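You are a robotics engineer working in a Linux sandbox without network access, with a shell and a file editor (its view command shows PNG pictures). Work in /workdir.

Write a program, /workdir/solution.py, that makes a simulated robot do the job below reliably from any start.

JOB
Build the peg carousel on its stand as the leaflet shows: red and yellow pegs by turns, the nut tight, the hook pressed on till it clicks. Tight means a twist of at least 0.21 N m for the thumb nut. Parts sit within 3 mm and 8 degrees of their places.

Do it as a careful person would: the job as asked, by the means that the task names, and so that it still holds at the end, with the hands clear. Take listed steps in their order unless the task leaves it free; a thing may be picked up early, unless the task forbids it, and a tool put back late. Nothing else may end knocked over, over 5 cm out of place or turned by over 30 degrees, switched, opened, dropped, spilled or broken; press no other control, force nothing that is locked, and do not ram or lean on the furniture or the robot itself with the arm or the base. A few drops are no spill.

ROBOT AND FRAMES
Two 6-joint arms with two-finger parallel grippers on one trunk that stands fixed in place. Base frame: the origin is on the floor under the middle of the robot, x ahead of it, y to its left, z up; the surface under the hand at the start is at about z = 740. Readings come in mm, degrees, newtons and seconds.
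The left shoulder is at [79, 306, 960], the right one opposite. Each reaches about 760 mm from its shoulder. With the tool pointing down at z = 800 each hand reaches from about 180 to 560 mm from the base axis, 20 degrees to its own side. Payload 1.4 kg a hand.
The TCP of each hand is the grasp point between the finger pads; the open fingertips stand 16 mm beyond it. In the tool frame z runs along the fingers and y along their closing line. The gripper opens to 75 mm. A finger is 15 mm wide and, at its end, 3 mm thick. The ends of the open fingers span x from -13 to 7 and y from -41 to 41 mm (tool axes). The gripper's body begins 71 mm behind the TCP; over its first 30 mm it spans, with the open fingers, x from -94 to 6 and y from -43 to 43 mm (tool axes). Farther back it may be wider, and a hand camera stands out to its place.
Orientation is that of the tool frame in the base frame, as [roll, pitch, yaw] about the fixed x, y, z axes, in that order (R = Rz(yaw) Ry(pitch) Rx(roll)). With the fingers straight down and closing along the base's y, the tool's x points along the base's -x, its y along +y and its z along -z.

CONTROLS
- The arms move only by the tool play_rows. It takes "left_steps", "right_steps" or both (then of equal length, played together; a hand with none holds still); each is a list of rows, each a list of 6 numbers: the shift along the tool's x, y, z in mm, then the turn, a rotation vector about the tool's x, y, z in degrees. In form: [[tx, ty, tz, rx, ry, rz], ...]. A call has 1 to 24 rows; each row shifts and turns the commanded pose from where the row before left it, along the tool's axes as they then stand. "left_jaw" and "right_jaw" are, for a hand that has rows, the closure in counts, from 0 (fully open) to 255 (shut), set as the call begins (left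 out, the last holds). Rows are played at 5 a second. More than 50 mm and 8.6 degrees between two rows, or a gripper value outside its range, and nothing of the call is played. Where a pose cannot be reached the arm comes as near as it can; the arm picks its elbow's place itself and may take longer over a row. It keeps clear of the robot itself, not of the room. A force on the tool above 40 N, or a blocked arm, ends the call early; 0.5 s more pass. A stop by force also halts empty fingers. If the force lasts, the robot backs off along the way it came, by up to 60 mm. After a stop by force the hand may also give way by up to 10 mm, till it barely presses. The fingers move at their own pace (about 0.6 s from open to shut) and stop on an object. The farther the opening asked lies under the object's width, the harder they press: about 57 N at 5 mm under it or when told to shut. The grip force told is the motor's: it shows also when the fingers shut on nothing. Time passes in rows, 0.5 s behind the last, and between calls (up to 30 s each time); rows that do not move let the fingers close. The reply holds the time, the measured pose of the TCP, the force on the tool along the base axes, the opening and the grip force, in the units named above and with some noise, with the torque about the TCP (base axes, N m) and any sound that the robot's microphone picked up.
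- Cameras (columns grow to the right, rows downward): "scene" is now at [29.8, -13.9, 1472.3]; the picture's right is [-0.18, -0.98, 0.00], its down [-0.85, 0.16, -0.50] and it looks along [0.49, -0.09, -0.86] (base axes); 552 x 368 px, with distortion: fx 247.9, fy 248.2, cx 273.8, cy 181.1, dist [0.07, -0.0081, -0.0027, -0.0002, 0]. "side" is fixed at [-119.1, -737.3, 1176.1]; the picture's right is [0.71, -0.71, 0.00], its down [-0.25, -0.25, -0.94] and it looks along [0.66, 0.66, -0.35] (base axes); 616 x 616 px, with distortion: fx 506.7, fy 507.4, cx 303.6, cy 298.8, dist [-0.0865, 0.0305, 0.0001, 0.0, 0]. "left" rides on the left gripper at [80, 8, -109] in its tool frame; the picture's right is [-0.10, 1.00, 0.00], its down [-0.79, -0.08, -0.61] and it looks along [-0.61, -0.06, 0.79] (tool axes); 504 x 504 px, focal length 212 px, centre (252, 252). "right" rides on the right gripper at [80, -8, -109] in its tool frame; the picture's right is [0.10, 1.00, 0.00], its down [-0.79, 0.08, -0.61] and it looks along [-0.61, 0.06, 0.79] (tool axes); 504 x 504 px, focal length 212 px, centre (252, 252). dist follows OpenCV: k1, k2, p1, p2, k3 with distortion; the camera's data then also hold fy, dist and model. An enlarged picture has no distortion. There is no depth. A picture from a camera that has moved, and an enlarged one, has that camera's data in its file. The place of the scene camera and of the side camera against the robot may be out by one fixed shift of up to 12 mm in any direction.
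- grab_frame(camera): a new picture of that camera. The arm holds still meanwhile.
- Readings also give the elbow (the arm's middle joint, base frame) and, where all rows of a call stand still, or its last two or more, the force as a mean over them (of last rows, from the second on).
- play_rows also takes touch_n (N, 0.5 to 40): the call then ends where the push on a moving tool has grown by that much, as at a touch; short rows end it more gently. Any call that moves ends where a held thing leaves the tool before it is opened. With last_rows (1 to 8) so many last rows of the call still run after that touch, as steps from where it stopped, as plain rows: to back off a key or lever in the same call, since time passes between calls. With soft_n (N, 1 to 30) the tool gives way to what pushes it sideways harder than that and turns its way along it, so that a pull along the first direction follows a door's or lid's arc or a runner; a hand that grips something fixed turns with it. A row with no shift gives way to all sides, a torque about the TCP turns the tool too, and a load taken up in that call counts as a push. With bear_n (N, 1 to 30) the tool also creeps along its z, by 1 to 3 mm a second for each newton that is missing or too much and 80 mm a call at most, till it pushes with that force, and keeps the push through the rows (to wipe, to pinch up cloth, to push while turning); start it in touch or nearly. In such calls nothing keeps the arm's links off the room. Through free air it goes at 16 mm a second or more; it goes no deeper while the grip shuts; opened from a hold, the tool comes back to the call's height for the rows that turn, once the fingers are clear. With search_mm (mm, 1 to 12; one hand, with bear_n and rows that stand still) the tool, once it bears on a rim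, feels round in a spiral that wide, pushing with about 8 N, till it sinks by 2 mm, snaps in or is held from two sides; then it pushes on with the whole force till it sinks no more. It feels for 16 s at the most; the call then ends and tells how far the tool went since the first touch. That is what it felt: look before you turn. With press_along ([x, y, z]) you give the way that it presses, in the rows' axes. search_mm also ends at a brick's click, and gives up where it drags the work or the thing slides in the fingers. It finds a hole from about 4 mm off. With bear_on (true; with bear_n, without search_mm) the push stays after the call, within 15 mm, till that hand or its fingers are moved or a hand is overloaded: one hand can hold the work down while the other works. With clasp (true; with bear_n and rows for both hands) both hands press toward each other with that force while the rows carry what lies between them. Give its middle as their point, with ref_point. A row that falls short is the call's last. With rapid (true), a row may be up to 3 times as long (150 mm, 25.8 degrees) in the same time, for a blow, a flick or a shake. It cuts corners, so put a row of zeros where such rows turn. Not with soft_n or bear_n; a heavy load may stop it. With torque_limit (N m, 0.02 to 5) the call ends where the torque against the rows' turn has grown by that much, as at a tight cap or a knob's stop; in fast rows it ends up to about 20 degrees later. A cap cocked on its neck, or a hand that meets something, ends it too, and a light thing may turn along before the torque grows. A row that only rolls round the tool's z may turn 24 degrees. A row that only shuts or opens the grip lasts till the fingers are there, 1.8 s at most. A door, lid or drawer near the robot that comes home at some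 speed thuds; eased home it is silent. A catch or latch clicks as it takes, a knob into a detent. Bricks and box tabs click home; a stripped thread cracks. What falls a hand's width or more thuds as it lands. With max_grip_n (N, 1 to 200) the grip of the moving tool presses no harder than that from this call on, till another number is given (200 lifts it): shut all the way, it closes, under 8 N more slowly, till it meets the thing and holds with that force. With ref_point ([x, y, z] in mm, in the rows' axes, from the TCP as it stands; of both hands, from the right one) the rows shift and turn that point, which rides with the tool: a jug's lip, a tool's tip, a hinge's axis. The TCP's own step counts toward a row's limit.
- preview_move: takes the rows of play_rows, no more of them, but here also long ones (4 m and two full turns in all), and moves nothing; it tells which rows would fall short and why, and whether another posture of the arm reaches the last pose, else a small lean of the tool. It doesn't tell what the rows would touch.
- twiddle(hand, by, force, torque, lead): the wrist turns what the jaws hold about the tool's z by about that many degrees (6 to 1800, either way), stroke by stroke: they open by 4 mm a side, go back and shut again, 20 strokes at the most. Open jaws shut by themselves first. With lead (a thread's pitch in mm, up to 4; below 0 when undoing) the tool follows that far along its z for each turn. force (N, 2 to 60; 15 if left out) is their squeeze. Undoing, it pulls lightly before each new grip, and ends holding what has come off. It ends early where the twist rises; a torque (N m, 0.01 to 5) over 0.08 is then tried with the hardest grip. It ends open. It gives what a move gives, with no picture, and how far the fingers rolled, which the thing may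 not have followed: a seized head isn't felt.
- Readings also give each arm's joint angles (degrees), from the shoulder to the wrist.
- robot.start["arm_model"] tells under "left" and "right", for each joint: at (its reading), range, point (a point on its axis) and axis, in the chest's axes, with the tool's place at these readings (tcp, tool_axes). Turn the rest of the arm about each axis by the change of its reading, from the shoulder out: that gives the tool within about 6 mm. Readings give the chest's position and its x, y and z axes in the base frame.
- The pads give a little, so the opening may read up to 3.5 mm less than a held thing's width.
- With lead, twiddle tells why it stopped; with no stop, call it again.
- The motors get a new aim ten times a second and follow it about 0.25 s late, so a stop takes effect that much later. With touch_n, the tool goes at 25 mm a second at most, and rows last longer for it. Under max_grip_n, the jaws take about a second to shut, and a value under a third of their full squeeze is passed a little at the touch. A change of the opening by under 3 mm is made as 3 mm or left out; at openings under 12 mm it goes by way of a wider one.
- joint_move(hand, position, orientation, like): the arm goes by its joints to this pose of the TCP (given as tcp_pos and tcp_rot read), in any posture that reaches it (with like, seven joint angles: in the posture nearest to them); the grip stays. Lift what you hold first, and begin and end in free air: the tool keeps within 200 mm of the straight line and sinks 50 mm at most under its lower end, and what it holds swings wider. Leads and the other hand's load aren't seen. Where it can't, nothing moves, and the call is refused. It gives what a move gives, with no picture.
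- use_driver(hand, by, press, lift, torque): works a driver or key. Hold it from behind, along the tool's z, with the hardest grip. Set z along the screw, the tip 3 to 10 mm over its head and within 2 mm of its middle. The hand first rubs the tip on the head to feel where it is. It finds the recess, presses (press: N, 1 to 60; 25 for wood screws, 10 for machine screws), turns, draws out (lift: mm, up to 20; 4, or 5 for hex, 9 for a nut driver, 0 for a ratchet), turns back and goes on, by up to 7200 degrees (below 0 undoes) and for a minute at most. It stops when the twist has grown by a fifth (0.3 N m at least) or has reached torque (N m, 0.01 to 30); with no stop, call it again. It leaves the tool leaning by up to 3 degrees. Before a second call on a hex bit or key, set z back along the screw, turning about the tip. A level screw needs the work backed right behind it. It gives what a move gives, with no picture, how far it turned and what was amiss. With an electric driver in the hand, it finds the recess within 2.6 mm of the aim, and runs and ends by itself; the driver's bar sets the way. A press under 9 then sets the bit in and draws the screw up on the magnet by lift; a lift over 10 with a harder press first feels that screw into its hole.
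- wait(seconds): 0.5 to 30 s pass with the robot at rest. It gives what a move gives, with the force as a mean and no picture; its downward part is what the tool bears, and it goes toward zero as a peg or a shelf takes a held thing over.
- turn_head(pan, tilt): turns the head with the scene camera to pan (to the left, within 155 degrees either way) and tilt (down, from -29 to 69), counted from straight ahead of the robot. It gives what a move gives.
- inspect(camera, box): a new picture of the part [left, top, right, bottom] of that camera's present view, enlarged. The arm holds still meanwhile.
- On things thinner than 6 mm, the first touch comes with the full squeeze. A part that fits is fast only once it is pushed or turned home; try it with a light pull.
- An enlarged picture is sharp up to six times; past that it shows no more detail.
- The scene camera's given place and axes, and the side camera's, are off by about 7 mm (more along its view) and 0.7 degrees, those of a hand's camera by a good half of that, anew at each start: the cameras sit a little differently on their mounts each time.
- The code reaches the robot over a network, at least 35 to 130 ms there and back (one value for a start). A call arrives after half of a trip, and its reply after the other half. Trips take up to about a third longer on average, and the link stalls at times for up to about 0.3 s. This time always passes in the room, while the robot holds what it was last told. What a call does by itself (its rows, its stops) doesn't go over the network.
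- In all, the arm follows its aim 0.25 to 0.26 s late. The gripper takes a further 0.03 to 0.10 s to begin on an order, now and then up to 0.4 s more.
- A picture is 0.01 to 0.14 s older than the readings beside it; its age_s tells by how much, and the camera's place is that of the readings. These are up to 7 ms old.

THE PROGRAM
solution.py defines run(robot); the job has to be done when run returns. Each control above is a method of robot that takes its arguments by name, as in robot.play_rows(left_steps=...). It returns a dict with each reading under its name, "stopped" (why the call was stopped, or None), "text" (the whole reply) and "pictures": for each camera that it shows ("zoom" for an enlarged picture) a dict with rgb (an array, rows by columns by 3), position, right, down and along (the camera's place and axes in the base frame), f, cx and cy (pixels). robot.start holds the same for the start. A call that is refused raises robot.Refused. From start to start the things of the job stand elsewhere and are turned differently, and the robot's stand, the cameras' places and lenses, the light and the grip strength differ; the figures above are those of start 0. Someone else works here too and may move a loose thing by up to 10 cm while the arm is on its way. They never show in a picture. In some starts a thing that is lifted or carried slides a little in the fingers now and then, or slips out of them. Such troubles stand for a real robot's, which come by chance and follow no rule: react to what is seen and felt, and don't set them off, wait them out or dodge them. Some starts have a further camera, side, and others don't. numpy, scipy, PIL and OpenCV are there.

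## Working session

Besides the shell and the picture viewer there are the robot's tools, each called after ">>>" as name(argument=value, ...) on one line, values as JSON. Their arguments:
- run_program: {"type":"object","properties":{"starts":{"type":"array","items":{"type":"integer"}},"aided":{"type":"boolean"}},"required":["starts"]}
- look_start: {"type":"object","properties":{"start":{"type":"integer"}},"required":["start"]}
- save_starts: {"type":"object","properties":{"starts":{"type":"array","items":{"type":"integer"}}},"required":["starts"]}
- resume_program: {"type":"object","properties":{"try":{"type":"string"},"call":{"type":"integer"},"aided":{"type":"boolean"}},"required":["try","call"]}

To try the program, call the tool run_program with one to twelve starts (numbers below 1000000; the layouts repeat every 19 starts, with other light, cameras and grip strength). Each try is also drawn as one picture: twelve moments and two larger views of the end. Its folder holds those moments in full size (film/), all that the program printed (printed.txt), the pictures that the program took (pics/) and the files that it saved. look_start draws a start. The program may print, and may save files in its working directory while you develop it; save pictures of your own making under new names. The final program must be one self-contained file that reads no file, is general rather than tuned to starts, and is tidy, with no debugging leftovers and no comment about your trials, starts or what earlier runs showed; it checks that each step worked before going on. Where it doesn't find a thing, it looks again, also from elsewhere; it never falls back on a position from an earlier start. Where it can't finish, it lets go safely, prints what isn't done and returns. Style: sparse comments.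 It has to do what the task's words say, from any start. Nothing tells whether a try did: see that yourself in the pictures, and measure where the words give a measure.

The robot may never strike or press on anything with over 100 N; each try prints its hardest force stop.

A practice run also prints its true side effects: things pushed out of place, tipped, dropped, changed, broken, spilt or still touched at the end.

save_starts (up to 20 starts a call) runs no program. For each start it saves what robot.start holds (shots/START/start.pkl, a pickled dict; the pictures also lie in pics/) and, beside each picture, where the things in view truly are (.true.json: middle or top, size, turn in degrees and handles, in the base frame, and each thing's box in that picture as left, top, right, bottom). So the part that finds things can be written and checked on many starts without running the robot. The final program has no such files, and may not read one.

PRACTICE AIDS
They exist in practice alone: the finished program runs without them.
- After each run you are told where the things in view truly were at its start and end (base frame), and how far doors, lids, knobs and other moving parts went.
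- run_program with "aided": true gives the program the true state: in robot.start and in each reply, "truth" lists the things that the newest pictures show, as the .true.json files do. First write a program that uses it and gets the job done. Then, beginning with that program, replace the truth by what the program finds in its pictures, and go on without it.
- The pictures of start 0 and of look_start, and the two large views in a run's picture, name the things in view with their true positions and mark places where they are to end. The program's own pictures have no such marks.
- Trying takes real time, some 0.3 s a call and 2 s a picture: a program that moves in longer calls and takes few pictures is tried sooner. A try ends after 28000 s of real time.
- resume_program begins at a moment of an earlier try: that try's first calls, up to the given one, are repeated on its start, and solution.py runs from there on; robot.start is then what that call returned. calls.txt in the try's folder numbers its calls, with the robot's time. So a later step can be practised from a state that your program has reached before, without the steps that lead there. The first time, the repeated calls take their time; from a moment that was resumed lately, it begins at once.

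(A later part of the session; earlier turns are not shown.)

```bash
cd /workdir; cat src/a_math.py src/b_solid.py src/c_model.py
```

```text
import time

import cv2
import numpy as np
from scipy.optimize import least_squares
from scipy.spatial import ConvexHull
from scipy.spatial.transform import Rotation

HANDS = ('left', 'right')
OTHER = {'left': 'right', 'right': 'left'}
EX, EY, EZ = np.eye(3)


# ---------------------------------------------------------------- rigid motions

def rot(axis, deg):
    """Rotation matrix (or a stack of them) about a unit axis."""
    return Rotation.from_rotvec(np.multiply.outer(np.radians(deg), axis)).as_matrix()


def pose(R=None, p=(0, 0, 0)):
    R = np.eye(3) if R is None else np.asarray(R)
    p = np.asarray(p, float)
    T = np.zeros(np.broadcast_shapes(R.shape[:-2], p.shape[:-1]) + (4, 4))
    T[..., :3, :3], T[..., :3, 3], T[..., 3, 3] = R, p, 1
    return T


def inv(T):
    R = np.swapaxes(T[..., :3, :3], -1, -2)
    return pose(R, -(R @ T[..., :3, 3:])[..., 0])


def apply(T, P):
    P = np.asarray(P, float)
    if P.ndim == 1:
        return T[..., :3, :3] @ P + T[..., :3, 3]
    return P @ np.swapaxes(T[..., :3, :3], -1, -2) + T[..., None, :3, 3]


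def shifted(T, d):
    T = T.copy()
    T[..., :3, 3] += d
    return T


def turned(T, R, about):
    """T turned by R about a point, both given in the outer frame."""
    about = np.asarray(about, float)
    return pose(R, about - R @ about) @ T


def from_vec(v):
    v = np.asarray(v, float)
    return pose(Rotation.from_rotvec(np.radians(v[..., 3:])).as_matrix(), v[..., :3])


def to_vec(T):
    return np.concatenate([T[..., :3, 3], np.degrees(Rotation.from_matrix(T[..., :3, :3]).as_rotvec())], -1)


def gap(A, B):
    """Distance (mm) and angle (degrees) between two poses."""
    v = to_vec(inv(A) @ B)
    return np.linalg.norm(v[:3]), np.linalg.norm(v[3:])


def blend(A, B, s):
    v = to_vec(inv(A) @ B)
    return A @ from_vec(np.multiply.outer(s, v))


def unit(v):
    v = np.asarray(v, float)
    return v / np.maximum(np.linalg.norm(v, axis=-1, keepdims=True), 1e-12)


def angle(a, b):
    return np.degrees(np.arccos(np.clip(np.sum(unit(a) * unit(b), -1), -1, 1)))


def swing(a, b):
    """The smallest rotation that takes direction a to direction b."""
    axis = np.cross(a, b)
    if np.linalg.norm(axis) < 1e-9:
        axis = np.cross(a, EX if abs(a[0]) < 0.9 else EY)
    return rot(unit(axis), angle(a, b))


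def wrap(deg):
    return (np.asarray(deg) + 180) % 360 - 180


# ---------------------------------------------------------------- arm kinematics
# Joints: base turn, shoulder, elbow, wrist pitch, wrist swing (0 = straight), roll.

SHOULDER_OUT, UPPER_ARM, FOREARM, FOREARM_BEND, WRIST = 20.0, 264.0, 252.24, 13.76, 74.0
TOOL_OFFSET = np.array([44.0, 0.0, 166.3])
ARM_BASE = {'left': np.array([60.0, 300.0, 960.0]), 'right': np.array([60.0, -300.0, 960.0])}
LOW = {'left': np.array([-173, -88, 17.0, -88, -88, -118]), 'right': np.array([-148, -88, 17.0, -88, -88, -118])}
HIGH = {'left': np.array([148, 118, 175.0, 88, 88, 118]), 'right': np.array([173, 118, 175.0, 88, 88, 118])}


def arm_chain(hand, q):
    """Tool pose and the points shoulder, elbow, wrist pitch, wrist centre."""
    q = np.asarray(q, float)
    R1 = rot(EZ, q[..., 0])
    shoulder = ARM_BASE[hand] + R1 @ (SHOULDER_OUT * EX)
    elbow = shoulder + R1 @ rot(EY, q[..., 1]) @ (UPPER_ARM * EZ)
    pitch = elbow + R1 @ rot(EY, q[..., 1] + q[..., 2] - FOREARM_BEND) @ (FOREARM * EZ)
    R4 = R1 @ rot(EY, q[..., 1] + q[..., 2] + q[..., 3])
    wrist = pitch + R4 @ (WRIST * EZ)
    R = R4 @ rot(EX, q[..., 4]) @ rot(EZ, q[..., 5])
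    return pose(R, wrist + R @ TOOL_OFFSET), np.stack([shoulder, elbow, pitch, wrist], -2)


def fk(hand, q):
    return arm_chain(hand, q)[0]


def ik(hand, T):
    """Joint angles (elbow up) and the margin in degrees to the nearest limit; below 0 is out of reach."""
    R = T[..., :3, :3]
    w = T[..., :3, 3] - R @ TOOL_OFFSET - ARM_BASE[hand]
    q0 = np.degrees(np.arctan2(w[..., 1], w[..., 0]))
    M = rot(EZ, -q0) @ R
    q4 = np.degrees(np.arcsin(np.clip(-M[..., 1, 2], -1, 1)))
    q5 = np.degrees(np.arctan2(M[..., 1, 0], M[..., 1, 1]))
    total = np.arctan2(M[..., 0, 2], M[..., 2, 2])
    r = np.hypot(w[..., 0], w[..., 1]) - SHOULDER_OUT - WRIST * np.sin(total)
    z = w[..., 2] - WRIST * np.cos(total)
    d = np.hypot(r, z)
    bend = np.arccos(np.clip((d * d - UPPER_ARM ** 2 - FOREARM ** 2) / (2 * UPPER_ARM * FOREARM), -1, 1))
    q1 = np.degrees(np.arctan2(r, z) - np.arctan2(FOREARM * np.sin(bend), UPPER_ARM + FOREARM * np.cos(bend)))
    q2 = np.degrees(bend) + FOREARM_BEND
    q = np.stack([q0, q1, q2, wrap(np.degrees(total) - q1 - q2), q4, q5], -1)
    margin = np.minimum(q - LOW[hand], HIGH[hand] - q).min(-1)
    return q, np.where(d > UPPER_ARM + FOREARM, np.minimum(margin, UPPER_ARM + FOREARM - d - 3), margin)


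def read_pose(reply, hand):
    return pose(Rotation.from_euler('xyz', reply[hand + '_tcp_rot'], degrees=True).as_matrix(),
                reply[hand + '_tcp_pos'])


def read_joints(reply, hand):
    a = np.array(reply[hand + '_joint angles'], float)
    s = -1 if hand == 'left' else 1
    return np.array([s * a[0], a[1], a[3], a[4], s * (a[5] - 90), s * a[6]])


def joints_told(hand, q):
    s = -1 if hand == 'left' else 1
    return [float(v) for v in (s * q[0], q[1], 0, q[2], q[3], 90 + s * q[4], s * q[5])]


# ---------------------------------------------------------------- shapes made of convex pieces

TEAL, RED, YELLOW, WHITE, BLACK, WOOD, MAT, DARK, PLAIN = range(9)


class Solid:
    """A convex piece: its bounding planes and its edges, each with the normals of its two faces."""

    def __init__(self, points, colour, crease=35.0, drawn=True):
        self.points, self.colour, self.drawn = np.asarray(points, float), colour, drawn
        hull = ConvexHull(self.points)
        eq = hull.equations
        self.planes = eq[np.unique(np.round(eq, 4), axis=0, return_index=True)[1]]
        self.low, self.high = self.points.min(0), self.points.max(0)
        self.centre = (self.low + self.high) / 2
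        self.radius = np.linalg.norm(self.points - self.centre, axis=1).max()
        self.edges = []
        for f, (corners, neighbours) in enumerate(zip(hull.simplices, hull.neighbors)):
            for k, g in enumerate(neighbours):
                cos = eq[f, :3] @ eq[g, :3]
                if g > f and cos < 0.99999:
                    self.edges.append((*np.delete(corners, k), eq[f, :3], eq[g, :3], cos < np.cos(np.radians(crease))))

    def depth(self, P):
        """Distance outside the piece (a lower bound); below 0 inside."""
        return (P @ self.planes[:, :3].T + self.planes[:, 3]).max(-1)

    def hides(self, P, eye, grow=0.0, skip=0.6):
        """Whether the piece lies between each point and the eye."""
        ray = eye - P
        length = np.linalg.norm(ray, axis=1)
        ray = ray / length[:, None]
        to_centre = self.centre - P
        t = np.clip((to_centre * ray).sum(1), 0, length)
        near = np.flatnonzero(np.linalg.norm(to_centre - ray * t[:, None], axis=1) < self.radius + 2 * max(grow, 0))
        hidden = np.zeros(len(P), bool)
        if len(near):
            out = P[near] @ self.planes[:, :3].T + self.planes[:, 3] - grow
            rate = ray[near] @ self.planes[:, :3].T
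            rate[np.abs(rate) < 1e-9] = 1e-9
            hit = -out / rate
            enter = np.where(rate < 0, hit, skip).max(1)
            leave = np.where(rate > 0, hit, length[near, None]).min(1)
            hidden[near] = leave > np.maximum(enter, skip)
        return hidden


class Shape:
    """Convex pieces and outlines drawn on them, with points spread along all edges."""

    def __init__(self, solids, outlines=(), step=1.5):
        self.solids = solids
        corners, edges = [], []
        for n, s in enumerate(solids):
            base = sum(map(len, corners))
            corners.append(s.points)
            if s.drawn:
                edges += [(base + i, base + j, a, b, sharp, s.colour, n) for i, j, a, b, sharp in s.edges]
        for ring, colour in outlines:
            base = sum(map(len, corners))
            corners.append(ring)
            normal = unit(np.cross(ring[1] - ring[0], ring[2] - ring[1]))
            edges += [(base + i, base + (i + 1) % len(ring), normal, normal, True, colour, -1) for i in range(len(ring))]
        self.corners = np.concatenate(corners)
        i, j, n1, n2, sharp, colour, owner = (np.array(v) for v in zip(*edges))
        length = np.linalg.norm(self.corners[j] - self.corners[i], axis=1)
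        count = np.maximum(1, np.round(length / np.maximum(step, np.minimum(length / 40, 3 * step)))).astype(int)
        e = np.repeat(np.arange(len(i)), count)
        t = (np.arange(len(e)) - np.repeat(np.cumsum(count) - count, count) + 0.5) / count[e]
        P = self.corners[i[e]] * (1 - t[:, None]) + self.corners[j[e]] * t[:, None]
        keep = np.ones(len(P), bool)
        for n, s in enumerate(solids):
            near = np.flatnonzero((P > s.low - 0.1).all(1) & (P < s.high + 0.1).all(1) & (owner[e] != n))
            keep[near] &= s.depth(P[near]) > np.where(colour[e[near]] == s.colour, 0.05, -0.05)
        e, self.P, self.t = e[keep], P[keep], t[keep]
        self.i, self.j, self.n1, self.n2, self.sharp, self.colour = i[e], j[e], n1[e], n2[e], sharp[e], colour[e]
        self.tangent = unit(self.corners[self.j] - self.corners[self.i])
        self.spacing, self.flat = (length / count)[e], owner[e] < 0
        self.outward = np.where(self.flat[:, None], np.cross(self.tangent, self.n1), unit(self.n1 + self.n2))
        self.low, self.high = self.corners.min(0), self.corners.max(0)
        self.centre = (self.low + self.high) / 2
        self.radius = np.linalg.norm(self.corners - self.centre, axis=1).max()

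    def hides(self, P, eye, grow=0.0):
        hidden = np.zeros(len(P), bool)
        for s in self.solids:
            hidden |= s.hides(P, eye, grow)
        return hidden


def block(x, y, z):
    return np.array([[a, b, c] for a in x for b in y for c in z], float)


def circle(radius, z, sides=24, phase=0.0, at=(0, 0)):
    a = np.radians(phase + np.arange(sides) * 360 / sides)
    return np.c_[at[0] + radius * np.cos(a), at[1] + radius * np.sin(a), np.full(sides, z)]


def lathe(profile, sides=24, phase=0.0, at=(0, 0)):
    """Corner points of a round piece from its (radius, height) pairs."""
    return np.concatenate([circle(r, z, sides, phase, at) for r, z in profile])


def rectangle(x, y, z):
    return np.array([[x[0], y[0], z], [x[1], y[0], z], [x[1], y[1], z], [x[0], y[1], z]], float)


def rounded_block(x, y, z, r):
    """A block with its edges bevelled in two steps."""
    low, high = np.array([x[0], y[0], z[0]]) + r, np.array([x[1], y[1], z[1]]) - r
    ways = unit([[1, 0, 0], [0, 1, 0], [0, 0, 1], [1, 1, 0], [1, 0, 1], [0, 1, 1]])
    return np.concatenate([np.where(s > 0, high, low) + r * ways * s for s in block(*[(-1, 1)] * 3)])


def wire(path, radius, colour):
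    """A round wire along a path of (y, z) points."""
    path = np.c_[np.zeros(len(path)), path]
    way = unit(np.diff(path, axis=0))
    way = unit(np.r_[way[:1], way[:-1] + way[1:], way[-1:]])
    a = np.radians(np.arange(12) * 30.0)[:, None]
    rings = [p + radius * (np.cos(a) * EX + np.sin(a) * np.cross(w, EX)) for p, w in zip(path, way)]
    return [Solid(np.r_[a, b], colour, crease=120) for a, b in zip(rings, rings[1:])]


# ---------------------------------------------------------------- the kit (mm)
# Kit frame: on the mat's top under the stud, x toward the leaflet, z up.

TABLE_Z, MAT_X, MAT_Y = -9.0, (-185.9, 141.8), (-387.5, 387.5)
HUB_TOP, STUD_TOP, SOCKET_RADIUS = 61.5, 111.5, 29.0
RACK_X, RACK_Y, RACK_TOP = (-55.0, -125.0), (-355.0, -185.0), 55.7
SPOKES = [30 + 60 * k for k in range(6)]
HEX = 1 / np.cos(np.pi / 6)


def make_stand():
    wood = [lathe([(49.5 * HEX, 36), (49.5 * HEX, 45.5)], 6), lathe([(25, 0), (25, 36)]),
            lathe([(3.55, 0), (3.55, 7.1)], 12, at=(20, -200))]
    for a in SPOKES:
        wood += [lathe([(7, 0), (7, 61)], 20, at=(rot(EZ, a) @ EX * 92)[:2]),
                 block((44.4, 49.5), (-17, 17), (45.5, 53.5)) @ rot(EZ, a).T]
    wood += [block((-154.5, 115), (y - 4, y + 4), (0, 12.9)) for y in (240.1, 295.1)]
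    for x in RACK_X:
        wood += [block((x + s * 6.7, x + s * 11), RACK_Y, (47.3, RACK_TOP)) for s in (-1, 1)]
        wood += [block((x - 10.6, x + 10.6), (y, y + s * 8), (0, 47.3)) for y, s in zip(RACK_Y, (1, -1))]
    return Shape([Solid(p, WOOD) for p in wood], [(rectangle(MAT_X, MAT_Y, 0), MAT)], step=2)


def make_hub():
    sockets = [(rectangle((20.8, 37.2), (-4.2, 4.2), HUB_TOP) @ rot(EZ, a).T, PLAIN) for a in SPOKES]
    stud = lathe([(4.9, HUB_TOP), (4.9, STUD_TOP - 1.3), (3.9, STUD_TOP)])
    return Shape([Solid(lathe([(43 * HEX, 45.5), (43 * HEX, HUB_TOP)], 6), TEAL), Solid(stud, WHITE, crease=60)],
                 sockets, step=1)


def make_arm():
    """x runs from the tab's middle to the eye, z = 0 is the bar's underside."""
    tab = np.r_[block((-7.7, 7.7), (-3.9, 3.9), (-9.6, 0)), rectangle((-6.9, 6.9), (-3.1, 3.1), -10.4)]
    return Shape([Solid(rounded_block((-10, 82.6), (-6, 6), (0, 11.6), 0.8), WHITE, crease=50),
                  Solid(tab, WHITE, crease=50), Solid(block((104.8, 109), (-6, 6), (0, 8)), WHITE),
                  *(Solid(block((80, 109), (s * 6, s * 10.8), (0, 8)), WHITE) for s in (-1, 1))], step=1)


def make_peg(colour):
    """z = 0 is the head's underside; the legs are wide along x."""
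    legs = np.concatenate([rectangle((-a, a), (-b, b), z) for a, b, z in
                           ((8.5, 5, 0), (8.5, 5, -20), (7.5, 5, -40.5), (3.6, 3.6, -50.2))])
    return Shape([Solid(rounded_block((-8.5, 8.5), (-10.5, 10.5), (0, 14), 1.7), colour, crease=50),
                  Solid(legs, colour)], step=1)


def make_cover():
    return Shape([Solid(lathe([(46, 0), (46, 3.2)], 48), TEAL), Solid(lathe([(15, 3.2), (15, 15.3)], 32), TEAL)],
                 [(circle(5.4, 15.3), PLAIN)], step=1)


def make_nut():
    return Shape([Solid(lathe([(14.5, 0), (14.5, 10.7)], 48), BLACK)], [(circle(6.14, 10.7), PLAIN)], step=0.7)


def make_hook():
    a = np.radians(np.linspace(-50, 200, 11))
    path = np.r_[[[0, 22.5], [0, 29.3]], np.c_[19.8 * np.cos(a), 55.1 + 19.8 * np.sin(a)]]
    return Shape([Solid(lathe([(10, 0), (10, 17.5), (5, 22.5)]), TEAL)] + wire(path, 3.65, TEAL), step=1)


STAND, HUB = make_stand(), make_hub()
SHAPES = {'arm': make_arm(), 'red': make_peg(RED), 'yellow': make_peg(YELLOW), 'cover': make_cover(),
          'nut': make_nut(), 'hook': make_hook()}


# ---------------------------------------------------------------- the gripper (tool frame)

def make_finger(side):
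    """One finger with its pad at y = 0."""
    rows = [(16, 6, -6, 0, 3), (-10, 6.5, -29, 0, 9.5), (-28, 7, -46, 1, 16), (-41, 7, -68, 2, 22)]
    pieces = [np.concatenate([rectangle((a, b), (side * c, side * d), z) for z, a, b, c, d in pair])
              for pair in zip(rows, rows[1:])]
    pieces.append(np.r_[rectangle((7, -68), (side * 2, side * 22), -41), block((7, -94), (side * 2, side * 25), (-49, -62))])
    return Shape([Solid(p, DARK) for p in pieces])


FINGERS = {side: make_finger(side) for side in (-1, 1)}
PALM = Shape([Solid(block((-90, 7), (-43, 43), (-86, -59)), DARK),
              Solid(lathe([(29, -200), (29, -86)], 12, at=(-44, 0)), DARK)])


def gripper_bodies(T, width):
    return [(PALM, T)] + [(FINGERS[s], T @ pose(None, [0, s * width / 2, 0])) for s in (-1, 1)]


def nominal_mount(hand):
    """The hand camera's pose in the tool frame."""
    s = 1 if hand == 'left' else -1
    along = unit([-80, -8 * s, 103.6])
    right = unit(np.cross(EZ, along)) * -1
    return pose(np.c_[right, np.cross(along, right), along], [80, 8 * s, -109])
```

```bash
cd /workdir; cat src/d_vision.py dev/lib.py dev/xp.py dev/e1.py dev/mont.py; cat dev/exp4.py
```

```text
# ---------------------------------------------------------------- pictures and edge fitting

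def ramp(x, zero, one):
    return np.clip((x - zero) / (one - zero), 0, 1)


def camera_pose(picture):
    u, _, vt = np.linalg.svd(np.c_[picture['right'], picture['down'], picture['along']])
    return pose(u @ vt, picture['position'])


class View:
    """A picture without distortion, with its camera's pose T in the kit frame."""

    def __init__(self, picture, T, gains=(1, 1, 1), blind=()):
        self.rgb, self.f, self.T, self.blind = picture['rgb'], picture['f'], T, list(blind)
        self.c = np.array([picture['cx'], picture['cy']]) - 0.5
        self.h, self.w = self.rgb.shape[:2]
        self.image = cv2.GaussianBlur(self.rgb.astype(np.float32), (0, 0), 0.7)
        self.balance(gains)

    def balance(self, gains):
        self.gains, self.maps = np.asarray(gains, np.float32), {}

    def project(self, C):
        return self.f * C[..., :2] / np.maximum(C[..., 2:], 1.0) + self.c

    def pixel(self, P):
        return self.project(apply(inv(self.T), P))

    def inside(self, uv, margin=3):
        return (uv > margin).all(-1) & (uv[..., 0] < self.w - 1 - margin) & (uv[..., 1] < self.h - 1 - margin)

    def ray(self, uv):
        d = (np.asarray(uv, float) - self.c) / self.f
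        return np.concatenate([d, np.ones(d.shape[:-1] + (1,))], -1) @ self.T[:3, :3].T

    def on_plane(self, uv, z):
        d = self.ray(uv)
        return self.T[:3, 3] + d * ((z - self.T[2, 3]) / np.minimum(d[..., 2:], -1e-3))

    def mat_colours(self):
        """The colours at a grid of places on the mat that no hand hides."""
        P = np.array([[x, y, 0] for x in np.linspace(*MAT_X, 42)[2:-2] for y in np.linspace(*MAT_Y, 90)[2:-2]])
        C = apply(inv(self.T), P)
        C = C[(C[:, 2] > 30) & self.inside(self.project(C))]
        C = C[~self.blocked(C)]
        u, v = np.round(self.project(C)).astype(int).T
        return self.image[v, u]

    def blocked(self, C, grow=1.5):
        """Which points (camera frame) the things that ride with the camera hide."""
        hidden = np.zeros(len(C), bool)
        for shape, M in self.blind:
            Mi = inv(M)
            hidden |= shape.hides(apply(Mi, C), Mi[:3, 3], grow)
        return hidden

    def share(self, colour):
        """How much each pixel looks like a material, from 0 to 1."""
        if 'hsv' not in self.maps:
            clipped = ramp(self.image.min(2, keepdims=True), 215, 250)
            hsv = cv2.cvtColor(self.image * (self.gains + (1 - self.gains) * clipped), cv2.COLOR_RGB2HSV)
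            mat = self.mat_colours()
            level = np.median(mat.mean(1)) if len(mat) > 12 else 115.0
            self.maps['hsv'] = hsv[..., 0], hsv[..., 1], hsv[..., 2], level
        if colour not in self.maps:
            h, s, v, level = self.maps['hsv']
            neutral = ramp(s, 0.24, 0.14)
            self.maps[colour] = {
                TEAL: lambda: ramp(np.abs(h - 182), 38, 26) * ramp(s, 0.2, 0.42),
                RED: lambda: ramp(np.abs(wrap(h)), 17, 11) * ramp(s, 0.3, 0.5),
                YELLOW: lambda: ramp(h, 42, 46) * ramp(h, 78, 68) * ramp(s + ramp(v, 225, 255) * 0.2, 0.38, 0.52),
                WOOD: lambda: ramp(h, 14, 22) * ramp(h, 52, 44) * ramp(s + ramp(v, 225, 255) * 0.1, 0.2, 0.3),
                WHITE: lambda: ramp(s - ramp(v, 1.6 * level, 2 * level) * 0.03, 0.135, 0.085)
                * ramp(v, min(1.15 * level, 200), min(1.45 * level, 230)),
                BLACK: lambda: ramp(s, 0.45, 0.3) * ramp(v, 0.92 * level, 0.68 * level),
                DARK: lambda: ramp(s, 0.45, 0.3) * ramp(v, 1.1 * level, 0.8 * level),
                MAT: lambda: neutral * ramp(v, 1.5 * level, 1.25 * level),
                PLAIN: lambda: np.ones_like(v),
            }[colour]().astype(np.float32)
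        return self.maps[colour]


def sample(image, uv):
    uv = uv.astype(np.float32)
    return cv2.remap(image, uv[..., 0], uv[..., 1], cv2.INTER_LINEAR, borderMode=cv2.BORDER_REPLICATE)


def visible_edges(view, shape, T, others=(), most=500):
    """Indices of the shape's edge points that the view should show, and which of them are on its outline."""
    M = inv(view.T) @ T
    eye = inv(M)[:3, 3]
    ray = unit(eye - shape.P)
    a, b = (ray * shape.n1).sum(1), (ray * shape.n2).sum(1)
    rim = (a * b < 0) | (shape.flat & (shape.colour == MAT))
    C = apply(M, shape.P)
    k = np.flatnonzero(((a * b < 0) | (shape.sharp & (a > 0.08) & (b > 0.08))) & (C[:, 2] > 25)
                       & view.inside(view.project(C)))
    seen = np.minimum(shape.spacing[k] * view.f / C[k, 2] * np.linalg.norm(np.cross(ray[k], shape.tangent[k]), axis=1), 6)
    k = k[np.diff(np.floor(np.cumsum(seen) / max(2.0, seen.sum() / (1.4 * most))), prepend=0) > 0]
    k = k[~shape.hides(shape.P[k], eye, -0.05)]
    k = k[~view.blocked(C[k])]
    for other, To in others:
        N = inv(To) @ T
        P, e = apply(N, shape.P[k]), apply(N, eye)
        if len(k) and near_segment(other.centre, P.mean(0), e) < other.radius + np.ptp(P, axis=0).max():
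            k = k[~other.hides(P, e, 0.0 if other in (STAND, HUB) else 0.3)]
    return k, rim[k]


def near_segment(p, a, b):
    t = np.clip((p - a) @ (b - a) / max((b - a) @ (b - a), 1e-9), 0, 1)
    return np.linalg.norm(a + t * (b - a) - p)


class Matches:
    """For edge points of a shape, the likeliest picture edges across them."""

    def __init__(self, view, shape, T, seen, reach):
        k, self.rim = seen
        self.view, self.P, self.reach = view, shape.P[k], reach
        self.empty = len(k) < 4
        if self.empty:
            return
        M = inv(view.T) @ T
        self.uv = view.project(apply(M, self.P))
        t = unit(view.project(apply(M, self.P + 0.1 * shape.tangent[k])) - self.uv)
        n = np.c_[-t[:, 1], t[:, 0]]
        out = view.project(apply(M, self.P + 0.1 * shape.outward[k])) - self.uv
        self.n = n * np.where((out * n).sum(1) < 0, -1, 1)[:, None]
        step = max(0.5, reach / 16)
        pad = int(np.ceil(2.5 / step))
        s = np.arange(-round(reach / step) - pad, round(reach / step) + pad + 1) * step
        line = self.uv[:, None] + self.n[:, None] * s[:, None]
        profile = sum(sample(view.image, line + o * t[:, None]) for o in (-1.5, 0, 1.5)) / 3
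        w = max(1, round(1 / step))
        slope = np.linalg.norm(np.roll(profile, -w, 1) - np.roll(profile, w, 1), axis=2) / 2
        like = np.ones_like(slope)
        for colour in np.unique(shape.colour[k]):
            rows = shape.colour[k] == colour
            like[rows] = sample(view.share(colour), line[rows])
        inner, outer = np.roll(like, pad, 1), np.roll(like, -pad, 1)
        fits = np.where(self.rim[:, None], (0.12 + 0.88 * inner) * (1 - 0.55 * outer), 0.7 * (0.1 + 0.9 * inner * outer))
        before, after = np.roll(slope, 1, 1), np.roll(slope, -1, 1)
        strength = fits * ramp(slope, 2.5, 12) * (0.6 + 0.4 * ramp(slope, 12, 45)) * ((slope >= before) & (slope > after))
        strength[:, :pad] = strength[:, -pad:] = 0
        place = s + step * np.clip(0.5 * (before - after) / np.minimum(before - 2 * slope + after, -1e-6), -1, 1)
        best = np.argsort(-strength * np.exp(-0.5 * (s / reach) ** 2), axis=1)[:, :3]
        self.offsets, self.strengths = np.take_along_axis(place, best, 1), np.take_along_axis(strength, best, 1)

    def residuals(self, M, scale):
        """Points in the camera frame, their pixel gradients, residuals and weights for the camera-from-shape pose M."""
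        C = apply(M, self.P)
        d = self.offsets - ((self.view.project(C) - self.uv) * self.n).sum(1)[:, None]
        w = self.strengths / (1 + (d / scale) ** 2) ** 2
        best = w.argmax(1)[:, None]
        g = self.view.f * self.n / C[:, 2:]
        g = np.c_[g, -(g * C[:, :2]).sum(1) / C[:, 2]]
        return C, g, np.take_along_axis(d, best, 1)[:, 0], np.take_along_axis(w, best, 1)[:, 0]

    def support(self, M, scale=1.5):
        """The share of outline points that have a fitting edge close by."""
        if self.empty or not self.rim.any():
            return 0.0
        return float(np.minimum(self.residuals(M, scale)[3][self.rim] / 0.4, 1).mean())


def spread(shift, turn):
    """Information matrix of independent errors in place (mm) and turn (degrees)."""
    return np.diag(1 / np.r_[np.broadcast_to(shift, 3), np.broadcast_to(turn, 3)].astype(float) ** 2)


def nudged(T, x, pivot):
    return shifted(turned(T, from_vec(x)[:3, :3], pivot), x[:3])


def offset_from(T, T0, point):
    """Shift of a point of T and turn, against T0, in the outer frame's axes."""
    return np.r_[apply(T, point) - apply(T0, point), to_vec(T @ inv(T0))[3:]]


def solve_pose(groups, T, point, priors, scales, edge_error):
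    """Gauss-Newton on a pose T. groups(T) yields matches, their camera-from-shape pose, the camera's pose and a sign."""
    H = np.eye(6) * 1e-6
    for scale in scales:
        pivot = apply(T, point)
        H, b = np.eye(6) * 1e-6, np.zeros(6)
        for T0, info in priors:
            H, b = H + info, b - info @ offset_from(T, T0, point)
        for m, M, camera, sign in groups(T):
            if m.empty:
                continue
            C, g, d, w = m.residuals(M, scale)
            g = sign * g @ camera[:3, :3].T
            J = np.c_[g, np.radians(np.cross(apply(camera, C) - pivot, g))]
            w = w / (edge_error * max(scale, 0.8)) ** 2
            H, b = H + J.T @ (J * w[:, None]), b + J.T @ (w * d)
        T = nudged(T, np.linalg.solve(H, b), pivot)
    return T, H


def scales_for(reach):
    return np.maximum(np.array([0.8, 0.6, 0.4, 0.3, 0.25]) * reach, 0.7)


def fit_body(views, shape, T, priors, reaches, others=()):
    """Fit a shape's pose to views. Returns the pose, its information matrix and the edge support."""
    for reach in reaches:
        found = [Matches(v, shape, T, visible_edges(v, shape, T, others, 300), reach) for v in views]
        T, H = solve_pose(lambda X: [(m, inv(m.view.T) @ X, m.view.T, 1) for m in found],
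                          T, shape.centre, priors, scales_for(reach), 3.0)
    found = [m for m in found if not m.empty]
    support = np.average([m.support(inv(m.view.T) @ T) for m in found], weights=[len(m.P) for m in found]) if found else 0.0
    return T, H, support


def fit_camera(view, bodies, others, point, priors, reaches):
    """Fit a view's camera pose to bodies of known pose. Returns its information matrix and the edge support."""
    for reach in reaches:
        found = [(Matches(view, s, T, visible_edges(view, s, T, [b for b in bodies if b[0] is not s] + list(others),
                                                    700 if s is STAND else 250), reach), T) for s, T in bodies]
        view.T, H = solve_pose(lambda X: [(m, inv(X) @ T, X, -1) for m, T in found],
                               view.T, point, priors, scales_for(reach), 3.0)
    found = [(m, T) for m, T in found if not m.empty]
    if not found:
        return H, 0.0, 0
    counts = [m.rim.sum() + 1e-6 for m, _ in found]
    return H, np.average([m.support(inv(view.T) @ T) for m, T in found], weights=counts), int(sum(counts))


def silhouette(view, shape, T, origin=(0, 0), size=None, scale=1.0):
    """The shape's mask in a window of the view."""
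    mask = np.zeros(size or (view.h, view.w), np.uint8)
    M = inv(view.T) @ T
    for s in shape.solids:
        C = apply(M, s.points)
        if C[:, 2].min() > 5:
            uv = (view.project(C) + 0.5 - origin) * scale - 0.5
            cv2.fillConvexPoly(mask, cv2.convexHull(np.round(np.clip(uv, -4000, 4000) * 8).astype(np.int32)), 1, shift=3)
    return mask
import glob,pickle,sys,json,os
for _f in sorted(glob.glob('/workdir/src/[a-y]_*.py')): exec(compile(open(_f).read(),_f,'exec'))
sys.path.insert(0,'/workdir/dev')
from mont import mont
np.set_printoptions(precision=2,suppress=True,linewidth=170)
I4=np.eye(4)
def draw(v,items,up=1,col=(255,0,255),others=()):
    im=cv2.resize(v.rgb[...,::-1].copy(),None,fx=up,fy=up,interpolation=cv2.INTER_CUBIC)
    for sh,T in items:
        k,_=visible_edges(v,sh,T,others,900)
        for p in v.pixel(apply(T,sh.P[k])): cv2.circle(im,tuple(np.int32(np.round(((p+.5)*up-.5)*16))),10,col,-1,cv2.LINE_AA,4)
    return im
def pics(run):
    L=pickle.load(open(f'/workdir/runs/{run}/log.pkl','rb'));out=[];last=L[0][2]
    for n,(name,k,r) in enumerate(L):
        if 'left_tcp_pos' in r: last=r
        if name in('inspect','grab_frame'): out.append((n,name,k['camera'],list(r['pictures'].values())[0],last))
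    return out,L[0][2]
import pickle
np.set_printoptions(precision=2,suppress=True,linewidth=160)
class X:
    def __init__(s,robot):
        s.r=robot;s.log=[('start',{},robot.start)];s.last=robot.start;s.f=open('out.txt','w')
    def p(s,*a): print(*a,file=s.f,flush=True)
    def call(s,name,**k):
        try: r=getattr(s.r,name)(**k)
        except s.r.Refused as e:
            s.p('REFUSED',name,k,e);return None
        s.log.append((name,k,r))
        if 'left_tcp_pos' in r: s.last=r
        return r
    def go(s,h,T):
        q,m=ik(h,T)
        if m<0: s.p('unreachable',h,T[:3,3],q,m);return None
        return s.call('joint_move',hand=h,position=T[:3,3].tolist(),orientation=Rotation.from_matrix(T[:3,:3]).as_euler('xyz',degrees=True).tolist(),like=joints_told(h,q))
    def jaw(s,h,c):
        return s.call('play_rows',**{h+'_steps':[[0]*6]*3,h+'_jaw':c})
    def zoom(s,cam,P,half,ref=None):
        if cam in HANDS:
            T=read_pose(s.last,cam);y=1 if cam=='left' else -1
            c=apply(T,[80,8*y,-109]);M=T[:3,:3]@np.array([[-.097*y,.995,0],[-.787,-.077*y,-.612],[-.61,-.06*y,.79]]).T;f=211.9;cx=cy=252;W=H=504
        else:
            p=ref or s.r.start['pictures'][cam];c=p['position'];M=np.c_[p['right'],p['down'],p['along']];f=p['f'];cx=p['cx'];cy=p['cy'];H,W=p['rgb'].shape[:2]
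        v=M.T@(np.array(P)-c);u=f*v[0]/v[2]+cx;w=f*v[1]/v[2]+cy;r=half*f/v[2]
        box=[int(max(0,u-r)),int(max(0,w-r*H/W)),int(min(W,u+r)),int(min(H,w+r*H/W))]
        return s.call('inspect',camera=cam,box=box)
    def done(s): pickle.dump(s.log,open('log.pkl','wb'))
DOWN=np.diag([-1.,1,-1])
def tool(az,tilt,roll=0): return rot(EZ,az)@rot(EY,-tilt)@DOWN@rot(EZ,roll)
exec(open('/workdir/dev/lib.py').read())
print(nominal_mount('left'),nominal_mount('right'),sep='\n')
run=sys.argv[1];P,st=pics(run);K=pose(None,[*st['hub'][:2],749]);out=[];ims=[];lab=[];gains={}
for n,name,h,p,last in P:
    Tr=inv(K)@read_pose(last,h);Tc=inv(K)@camera_pose(p);m=inv(Tr)@Tc;q=read_joints(last,h)
    v=View(p,Tc,gains.get(h,(1,1,1)),gripper_bodies(inv(m),75))
    if h not in gains:
        c=np.median(v.mat_colours(),0);gains[h]=c.mean()/c;v.balance(gains[h]);print(h,c,gains[h])
    axis=rot(EZ,q[0])@EY;res=[]
    for a in (-4,0,4,-8,8,-13,13,-18,-23,-28,18):
        v.T=turned(Tc,rot(axis,a),Tr[:3,3])
        H,s,c=fit_camera(v,[(STAND,I4),(HUB,I4)],[],inv(m)[:3,3],[(v.T,spread(8,6))],[24,16,10,6,3,2]);res.append((s,v.T,c,H))
        if s>.6: break
    s,v.T,c,H=max(res,key=lambda a:a[0]);out.append(dict(h=h,q=q,Tr=K@Tr,Tc=K@v.T,m=m,s=s,c=c,H=H,F=last[h+'_contact_force']))
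    ims.append(draw(v,[(STAND,I4),(HUB,I4)]));lab.append('%d %.2f'%(len(lab),s))
    Tt=v.T@inv(m);e=offset_from(Tt,Tr,np.zeros(3));R=rot(EZ,-q[0])
    print(len(out)-1,h[0],q,'%.2f'%s,c,len(res),R@e[:3],R@e[3:])
pickle.dump(out,open(f'/workdir/dev/loc_{run}.pkl','wb'))
mont(ims[::3][:18],6,'/workdir/pics/m.png',330,lab[::3])
import sys,cv2,numpy as np
def mont(ims,cols,out,size=None,labels=None):
    if size: ims=[cv2.resize(i,(int(i.shape[1]*size/max(i.shape[:2])),int(i.shape[0]*size/max(i.shape[:2]))),interpolation=cv2.INTER_AREA if size<max(i.shape[:2]) else cv2.INTER_CUBIC) for i in ims]
    h=max(i.shape[0] for i in ims);w=max(i.shape[1] for i in ims);rows=-(-len(ims)//cols)
    W=np.zeros((rows*h,cols*w,3),np.uint8)
    for k,i in enumerate(ims):
        W[k//cols*h:k//cols*h+i.shape[0],k%cols*w:k%cols*w+i.shape[1]]=i
        if labels: cv2.putText(W,str(labels[k]),(k%cols*w+3,k//cols*h+14),0,.5,(0,255,255),1)
    cv2.imwrite(out,W)
if __name__=='__main__':
    import glob
    d=sys.argv[1];cols=int(sys.argv[2]);size=int(sys.argv[3])
    fs=[sorted(glob.glob(f'{d}/pics/{int(n):03d}_*.png'))[0] for n in sys.argv[4:]]
    mont([cv2.imread(f) for f in fs],cols,'/workdir/pics/m.png',size or None,[f.split('/')[-1][:-4] for f in fs])
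def run(robot):
    x=X(robot);rng=np.random.default_rng(1)
    hub=np.array([t['centre'] for t in robot.start['truth'] if 'carousel hub' in t['name']][0]);x.log[0][2]['hub']=hub
    for h in HANDS:
        s=1 if h=='left' else -1
        x.go(OTHER[h],pose(tool(-s*60,10),[150,-s*450,1000]))
        def shot(T):
            if x.go(h,T): x.call('wait',seconds=.5);x.call('grab_frame',camera=h)
        az=np.degrees(np.arctan2(*(hub-ARM_BASE[h])[1::-1]))+s*12
        for r in list(range(300,520,40))+list(range(520,600,8)):
            T=pose(tool(az,20),ARM_BASE[h]+rot(EZ,az)@[r,0,-60])
            if ik(h,T)[1]>0: shot(T)
        n=0
        while n<22:
            T=pose(tool(rng.uniform(-180,180),rng.uniform(0,45))@rot(EZ,rng.uniform(-180,180)),hub+[rng.uniform(-200,20),s*rng.uniform(0,300),rng.uniform(90,170)])
            q,m=ik(h,T);c=T[:3,:3]@[-.61,0,.79]
            if m>5 and c[2]<-.5: shot(T);n+=1
        x.go(h,pose(tool(s*60,10),[150,s*450,1000]))
    x.done()
```

View /workdir/start0/pics/000_side.png

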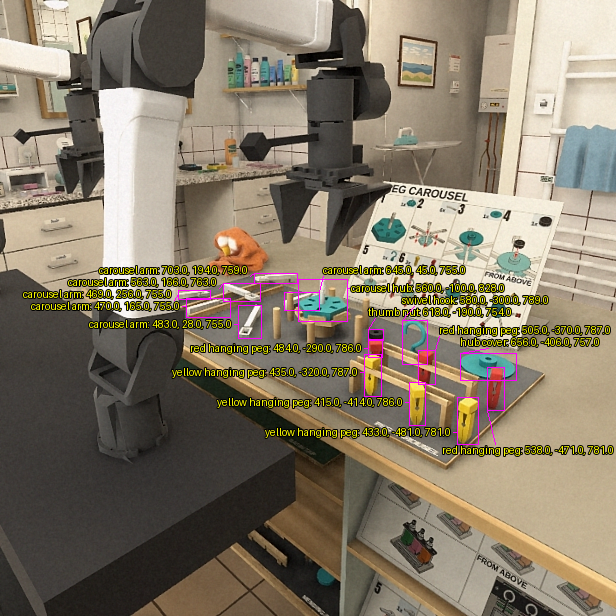

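```bash
cd /workdir; (python3 dev/e1.py 006_start1 > /tmp/e1_1.txt 2>&1 &) ; python3 dev/e1.py 006_start4 > /tmp/e1_4.txt 2>&1; sleep 20; tail -n +9 /tmp/e1_1.txt | cut -c1-130 | awk 'NR<=18 || (NR>=37 && NR<=52)'; cat shots/0/pics/000_scene.true.json | head -c 3000
```

```text
left [136.7  141.91 144.16] [1.03 0.99 0.98]
0 l [-29.5   0.8 122.3  37.2   0.4   0.2] 0.76 521 1 [-6.71  0.46 -3.07] [ 0.12 -1.14  1.65]
1 l [-29.5   8.1 114.2  37.4   0.4   0.1] 0.73 563 1 [-6.83  0.35 -2.44] [ 0.1  -1.08  1.64]
2 l [-29.6  16.2 104.1  39.    0.4   0.1] 0.70 611 1 [-6.7  -0.4  -1.81] [-0.03 -0.9   1.76]
3 l [-29.6  24.8  92.1  42.5   0.4  -0. ] 0.73 640 1 [-3.74  1.47 -2.36] [-0.05 -0.71  1.66]
4 l [-29.6  33.6  78.3  47.3   0.3  -0. ] 0.82 636 1 [-3.56  1.72 -2.63] [-0.18 -0.61  1.63]
5 l [-29.6  44.   60.8  54.3   0.3  -0. ] 0.84 662 1 [-3.31  1.43 -2.78] [-0.19 -0.52  1.56]
6 l [-29.6  50.8  48.6  59.7   0.3  -0. ] 0.84 682 1 [-3.31  1.61 -3.24] [-0.16 -0.52  1.62]
7 l [-29.6  54.4  42.1  62.7   0.3  -0. ] 0.82 692 1 [-3.4   1.29 -3.05] [-0.14 -0.52  1.6 ]
8 l [-29.6  58.3  34.5  66.3   0.3  -0. ] 0.84 696 1 [-3.57  1.12 -3.38] [-0.15 -0.5   1.58]
9 l [-29.6  66.3  18.2  74.1   0.3  -0. ] 0.85 720 1 [-2.64  1.12 -2.96] [-0.16 -0.52  1.62]
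10 l [-37.2  29.5  84.8  35.2  13.  -50.8] 0.68 697 1 [-5.8  -0.79 -1.57] [-1.09  0.56  1.46]
11 l [-25.8  33.   70.3  75.9   0.7 107.9] 0.75 580 1 [ 3.68 -0.84 -0.76] [ 0.41 -1.14  1.51]
12 l [-52.6  37.9  67.8  69.6 -37.1  -0.2] 0.74 554 1 [-5.31 -2.73 -0.49] [ 0.28 -1.82  1.61]
13 l [ -31.6   20.7   99.8   29.7  -19.1 -102.2] 0.77 502 1 [-1.27 -6.76 -2.63] [-0.57 -1.24  1.06]
14 l [-35.1  32.4  68.5  74.7 -26.9 109.3] 0.83 606 1 [ 3.31 -0.02  1.45] [ 0.49 -1.86  1.59]
15 l [-23.9  18.1  98.5  66.    1.1  29.3] 0.74 249 1 [-5.66  0.02 -2.82] [ 1.02 -1.2   1.47]
16 l [-48.6  27.2  76.2  62.4  10.1  48.1] 0.82 660 1 [ 0.86  0.36 -3.3 ] [ 0.58 -0.38  1.51]
34 r [ 11.8  16.4 103.7  39.3  -0.7  -0.3] 0.87 666 1 [ 6.34  0.86 -3.76] [-0.24 -1.89  1.15]
35 r [11.8 24.8 91.9 42.6 -0.6 -0.2] 0.87 710 1 [ 6.05  0.49 -3.74] [-0.2  -1.79  1.16]
36 r [11.9 33.7 78.1 47.6 -0.6 -0.2] 0.87 719 1 [ 6.56  0.45 -3.69] [-0.19 -1.78  1.16]
37 r [11.9 44.5 60.  54.9 -0.6 -0.2] 0.88 651 1 [ 6.34  0.3  -3.57] [-0.26 -1.77  1.15]
38 r [11.9 51.1 48.  60.2 -0.6 -0.2] 0.90 616 1 [ 6.54  0.34 -3.81] [-0.29 -1.74  1.1 ]
39 r [11.9 54.9 41.1 63.4 -0.6 -0.2] 0.90 567 1 [ 6.7   0.62 -3.95] [-0.29 -1.76  1.18]
40 r [11.9 59.  33.3 67.1 -0.6 -0.2] 0.88 552 1 [ 6.71  0.74 -4.03] [-0.28 -1.77  1.18]
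41 r [11.9 67.  17.6 74.6 -0.6 -0.2] 0.88 508 1 [ 9.2   0.46 -3.02] [-0.27 -1.73  1.17]
42 r [ 25.   16.2  99.8  64.2   1.1 -44.2] 0.89 403 1 [ 3.12  4.59 -7.95] [ 0.35 -1.6   0.92]
43 r [ -1.5  19.5  94.9  35.4   4.4 -49.8] 0.87 530 1 [ 4.02  1.63 -2.87] [ 0.09 -1.78  1.14]
44 r [ 14.1  16.7 103.2  30.8  -3.4 -71.1] 0.88 559 1 [ 3.49  5.36 -2.85] [-0.43 -1.57  1.26]
45 r [ -2.1  -3.2 109.3  62.9 -11.1  64.4] 0.88 684 1 [ 3.33 -1.41 -5.28] [-0.18 -2.13  1.25]
46 r [-23.4  15.8  98.6  71.9 -14.2 -22.2] 0.85 627 1 [ 4.88  2.7  -7.98] [ 0.94 -2.6   1.09]
47 r [-10.9 -26.2 135.6  29.7  -2.3 -90.5] 0.85 552 1 [ 2.45  3.3  -1.69] [-0.04 -1.67  1.15]
48 r [18.7 17.3 81.  78.4 -0.2 44.7] 0.81 687 1 [ 2.77  0.67 -2.08] [-0.56 -1.43  1.02]
49 r [  8.7  22.2  89.6  58.8  25.4 -18.7] 0.84 654 1 [ 4.25  0.34 -6.39] [ 0.33 -1.45  1.3 ]
{"time_s": 0.0, "things": [{"name": "carousel arm", "centre": [470.0, 165.0, 755.0], "size": [119.0, 22.0, 22.0], "yaw": 10.0, "tilt": 6, "foot_top_z": [738.0, 773.0], "box": [190, 169, 203, 200]}, {"name": "carousel arm", "centre": [483.0, 28.0, 755.0], "size": [119.0, 22.0, 22.0], "yaw": -145.0, "tilt": 6, "foot_top_z": [738.0, 773.0], "box": [226, 161, 253, 188]}, {"name": "carousel arm", "centre": [469.0, 256.0, 755.0], "size": [119.0, 22.0, 22.0], "yaw": -5.0, "tilt": 6, "foot_top_z": [738.0, 773.0], "box": [163, 173, 175, 206]}, {"name": "carousel arm", "centre": [563.0, 166.0, 763.0], "size": [119.0, 22.0, 22.0], "yaw": -90.0, "tilt": 0, "foot_top_z": [752.0, 774.0], "box": [177, 154, 214, 165]}, {"name": "carousel arm", "centre": [645.0, 45.0, 755.0], "size": [119.0, 22.0, 22.0], "yaw": 10.0, "tilt": 6, "foot_top_z": [738.0, 773.0], "box": [222, 126, 234, 151]}, {"name": "carousel arm", "centre": [703.0, 194.0, 759.0], "size": [119.0, 22.0, 22.0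], "yaw": 171.0, "tilt": 8, "foot_top_z": [739.0, 779.0], "box": [180, 119, 192, 143]}, {"name": "hub cover", "centre": [656.0, -406.0, 757.0], "size": [92.0, 92.0, 16.0], "yaw": 117.0, "tilt": 0, "foot_top_z": [749.0, 765.0], "box": [333, 113, 357, 129]}, {"name": "red hanging peg", "centre": [484.0, -290.0, 786.0], "size": [17.0, 21.0, 64.0], "yaw": 47.0, "tilt": 3, "foot_top_z": [754.0, 819.0], "box": [326, 147, 336, 161]}, {"name": "red hanging peg", "centre": [505.0, -370.0, 787.0], "size": [17.0, 21.0, 64.0], "yaw": -90.0, "tilt": 0, "foot_top_z": [755.0, 819.0]}, {"name": "red hanging peg", "centre": [538.0, -471.0, 781.0], "size": [17.0, 21.0, 64.0], "yaw": 113.0, "tilt": 0, "foot_top_z": [749.0, 813.0], "box": [370, 129, 379, 142]}, {"name": "yellow hanging peg", "centre": [435.0, -320.0, 787.0], "size": [17.0, 21.0, 64.0], "yaw": -90.0, "tilt": 0, "foot_top_z": [755.0, 819.0], "box": [339, 157, 349, 172]}, {"name": "yellow hanging peg", "centre": [415.0, -414.0, 786.0], "size": [17.0, 21.0, 64.0], "yaw": -43.0, "tilt": 5, "foot_top_z": [753.0, 819.0], "box": [368, 158, 380, 171]}, {"name": "yellow hanging peg", "centre": [433.0, -481.0, 781.0], "size": [17.0, 21.0, 64.0], "yaw": -95.0, "tilt": 0, "foot_top_z": [749.0, 813.0], "box": [384, 151, 396, 166]}, {"name": "thumb nut", "centre": [618.0, -190.0, 754.0], "size": [29.0, 29.0, 11.0], "yaw": 139.0, "tilt": 0, "foot_top_z": [749.0, 760.0], "box": [288, 131, 296, 139]}, {"name": "swivel hook", "centre": [580.0, -300.0, 789.0], "size": [49.0, 20.0, 80.0], "yaw": -90.0, "tilt": 0, "foot_top_z": [749.0, 829.0], "box": [320, 125, 333, 142]}, {"name": "carousel hub", "centre": [560.0, -100.0, 828.0], "size": [86.0, 99.0, 66.0], "yaw": -90.0, "tilt": 0, "foot_top_z": [795.0, 861.0], "box": [258, 130, 285, 156]}]}
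```

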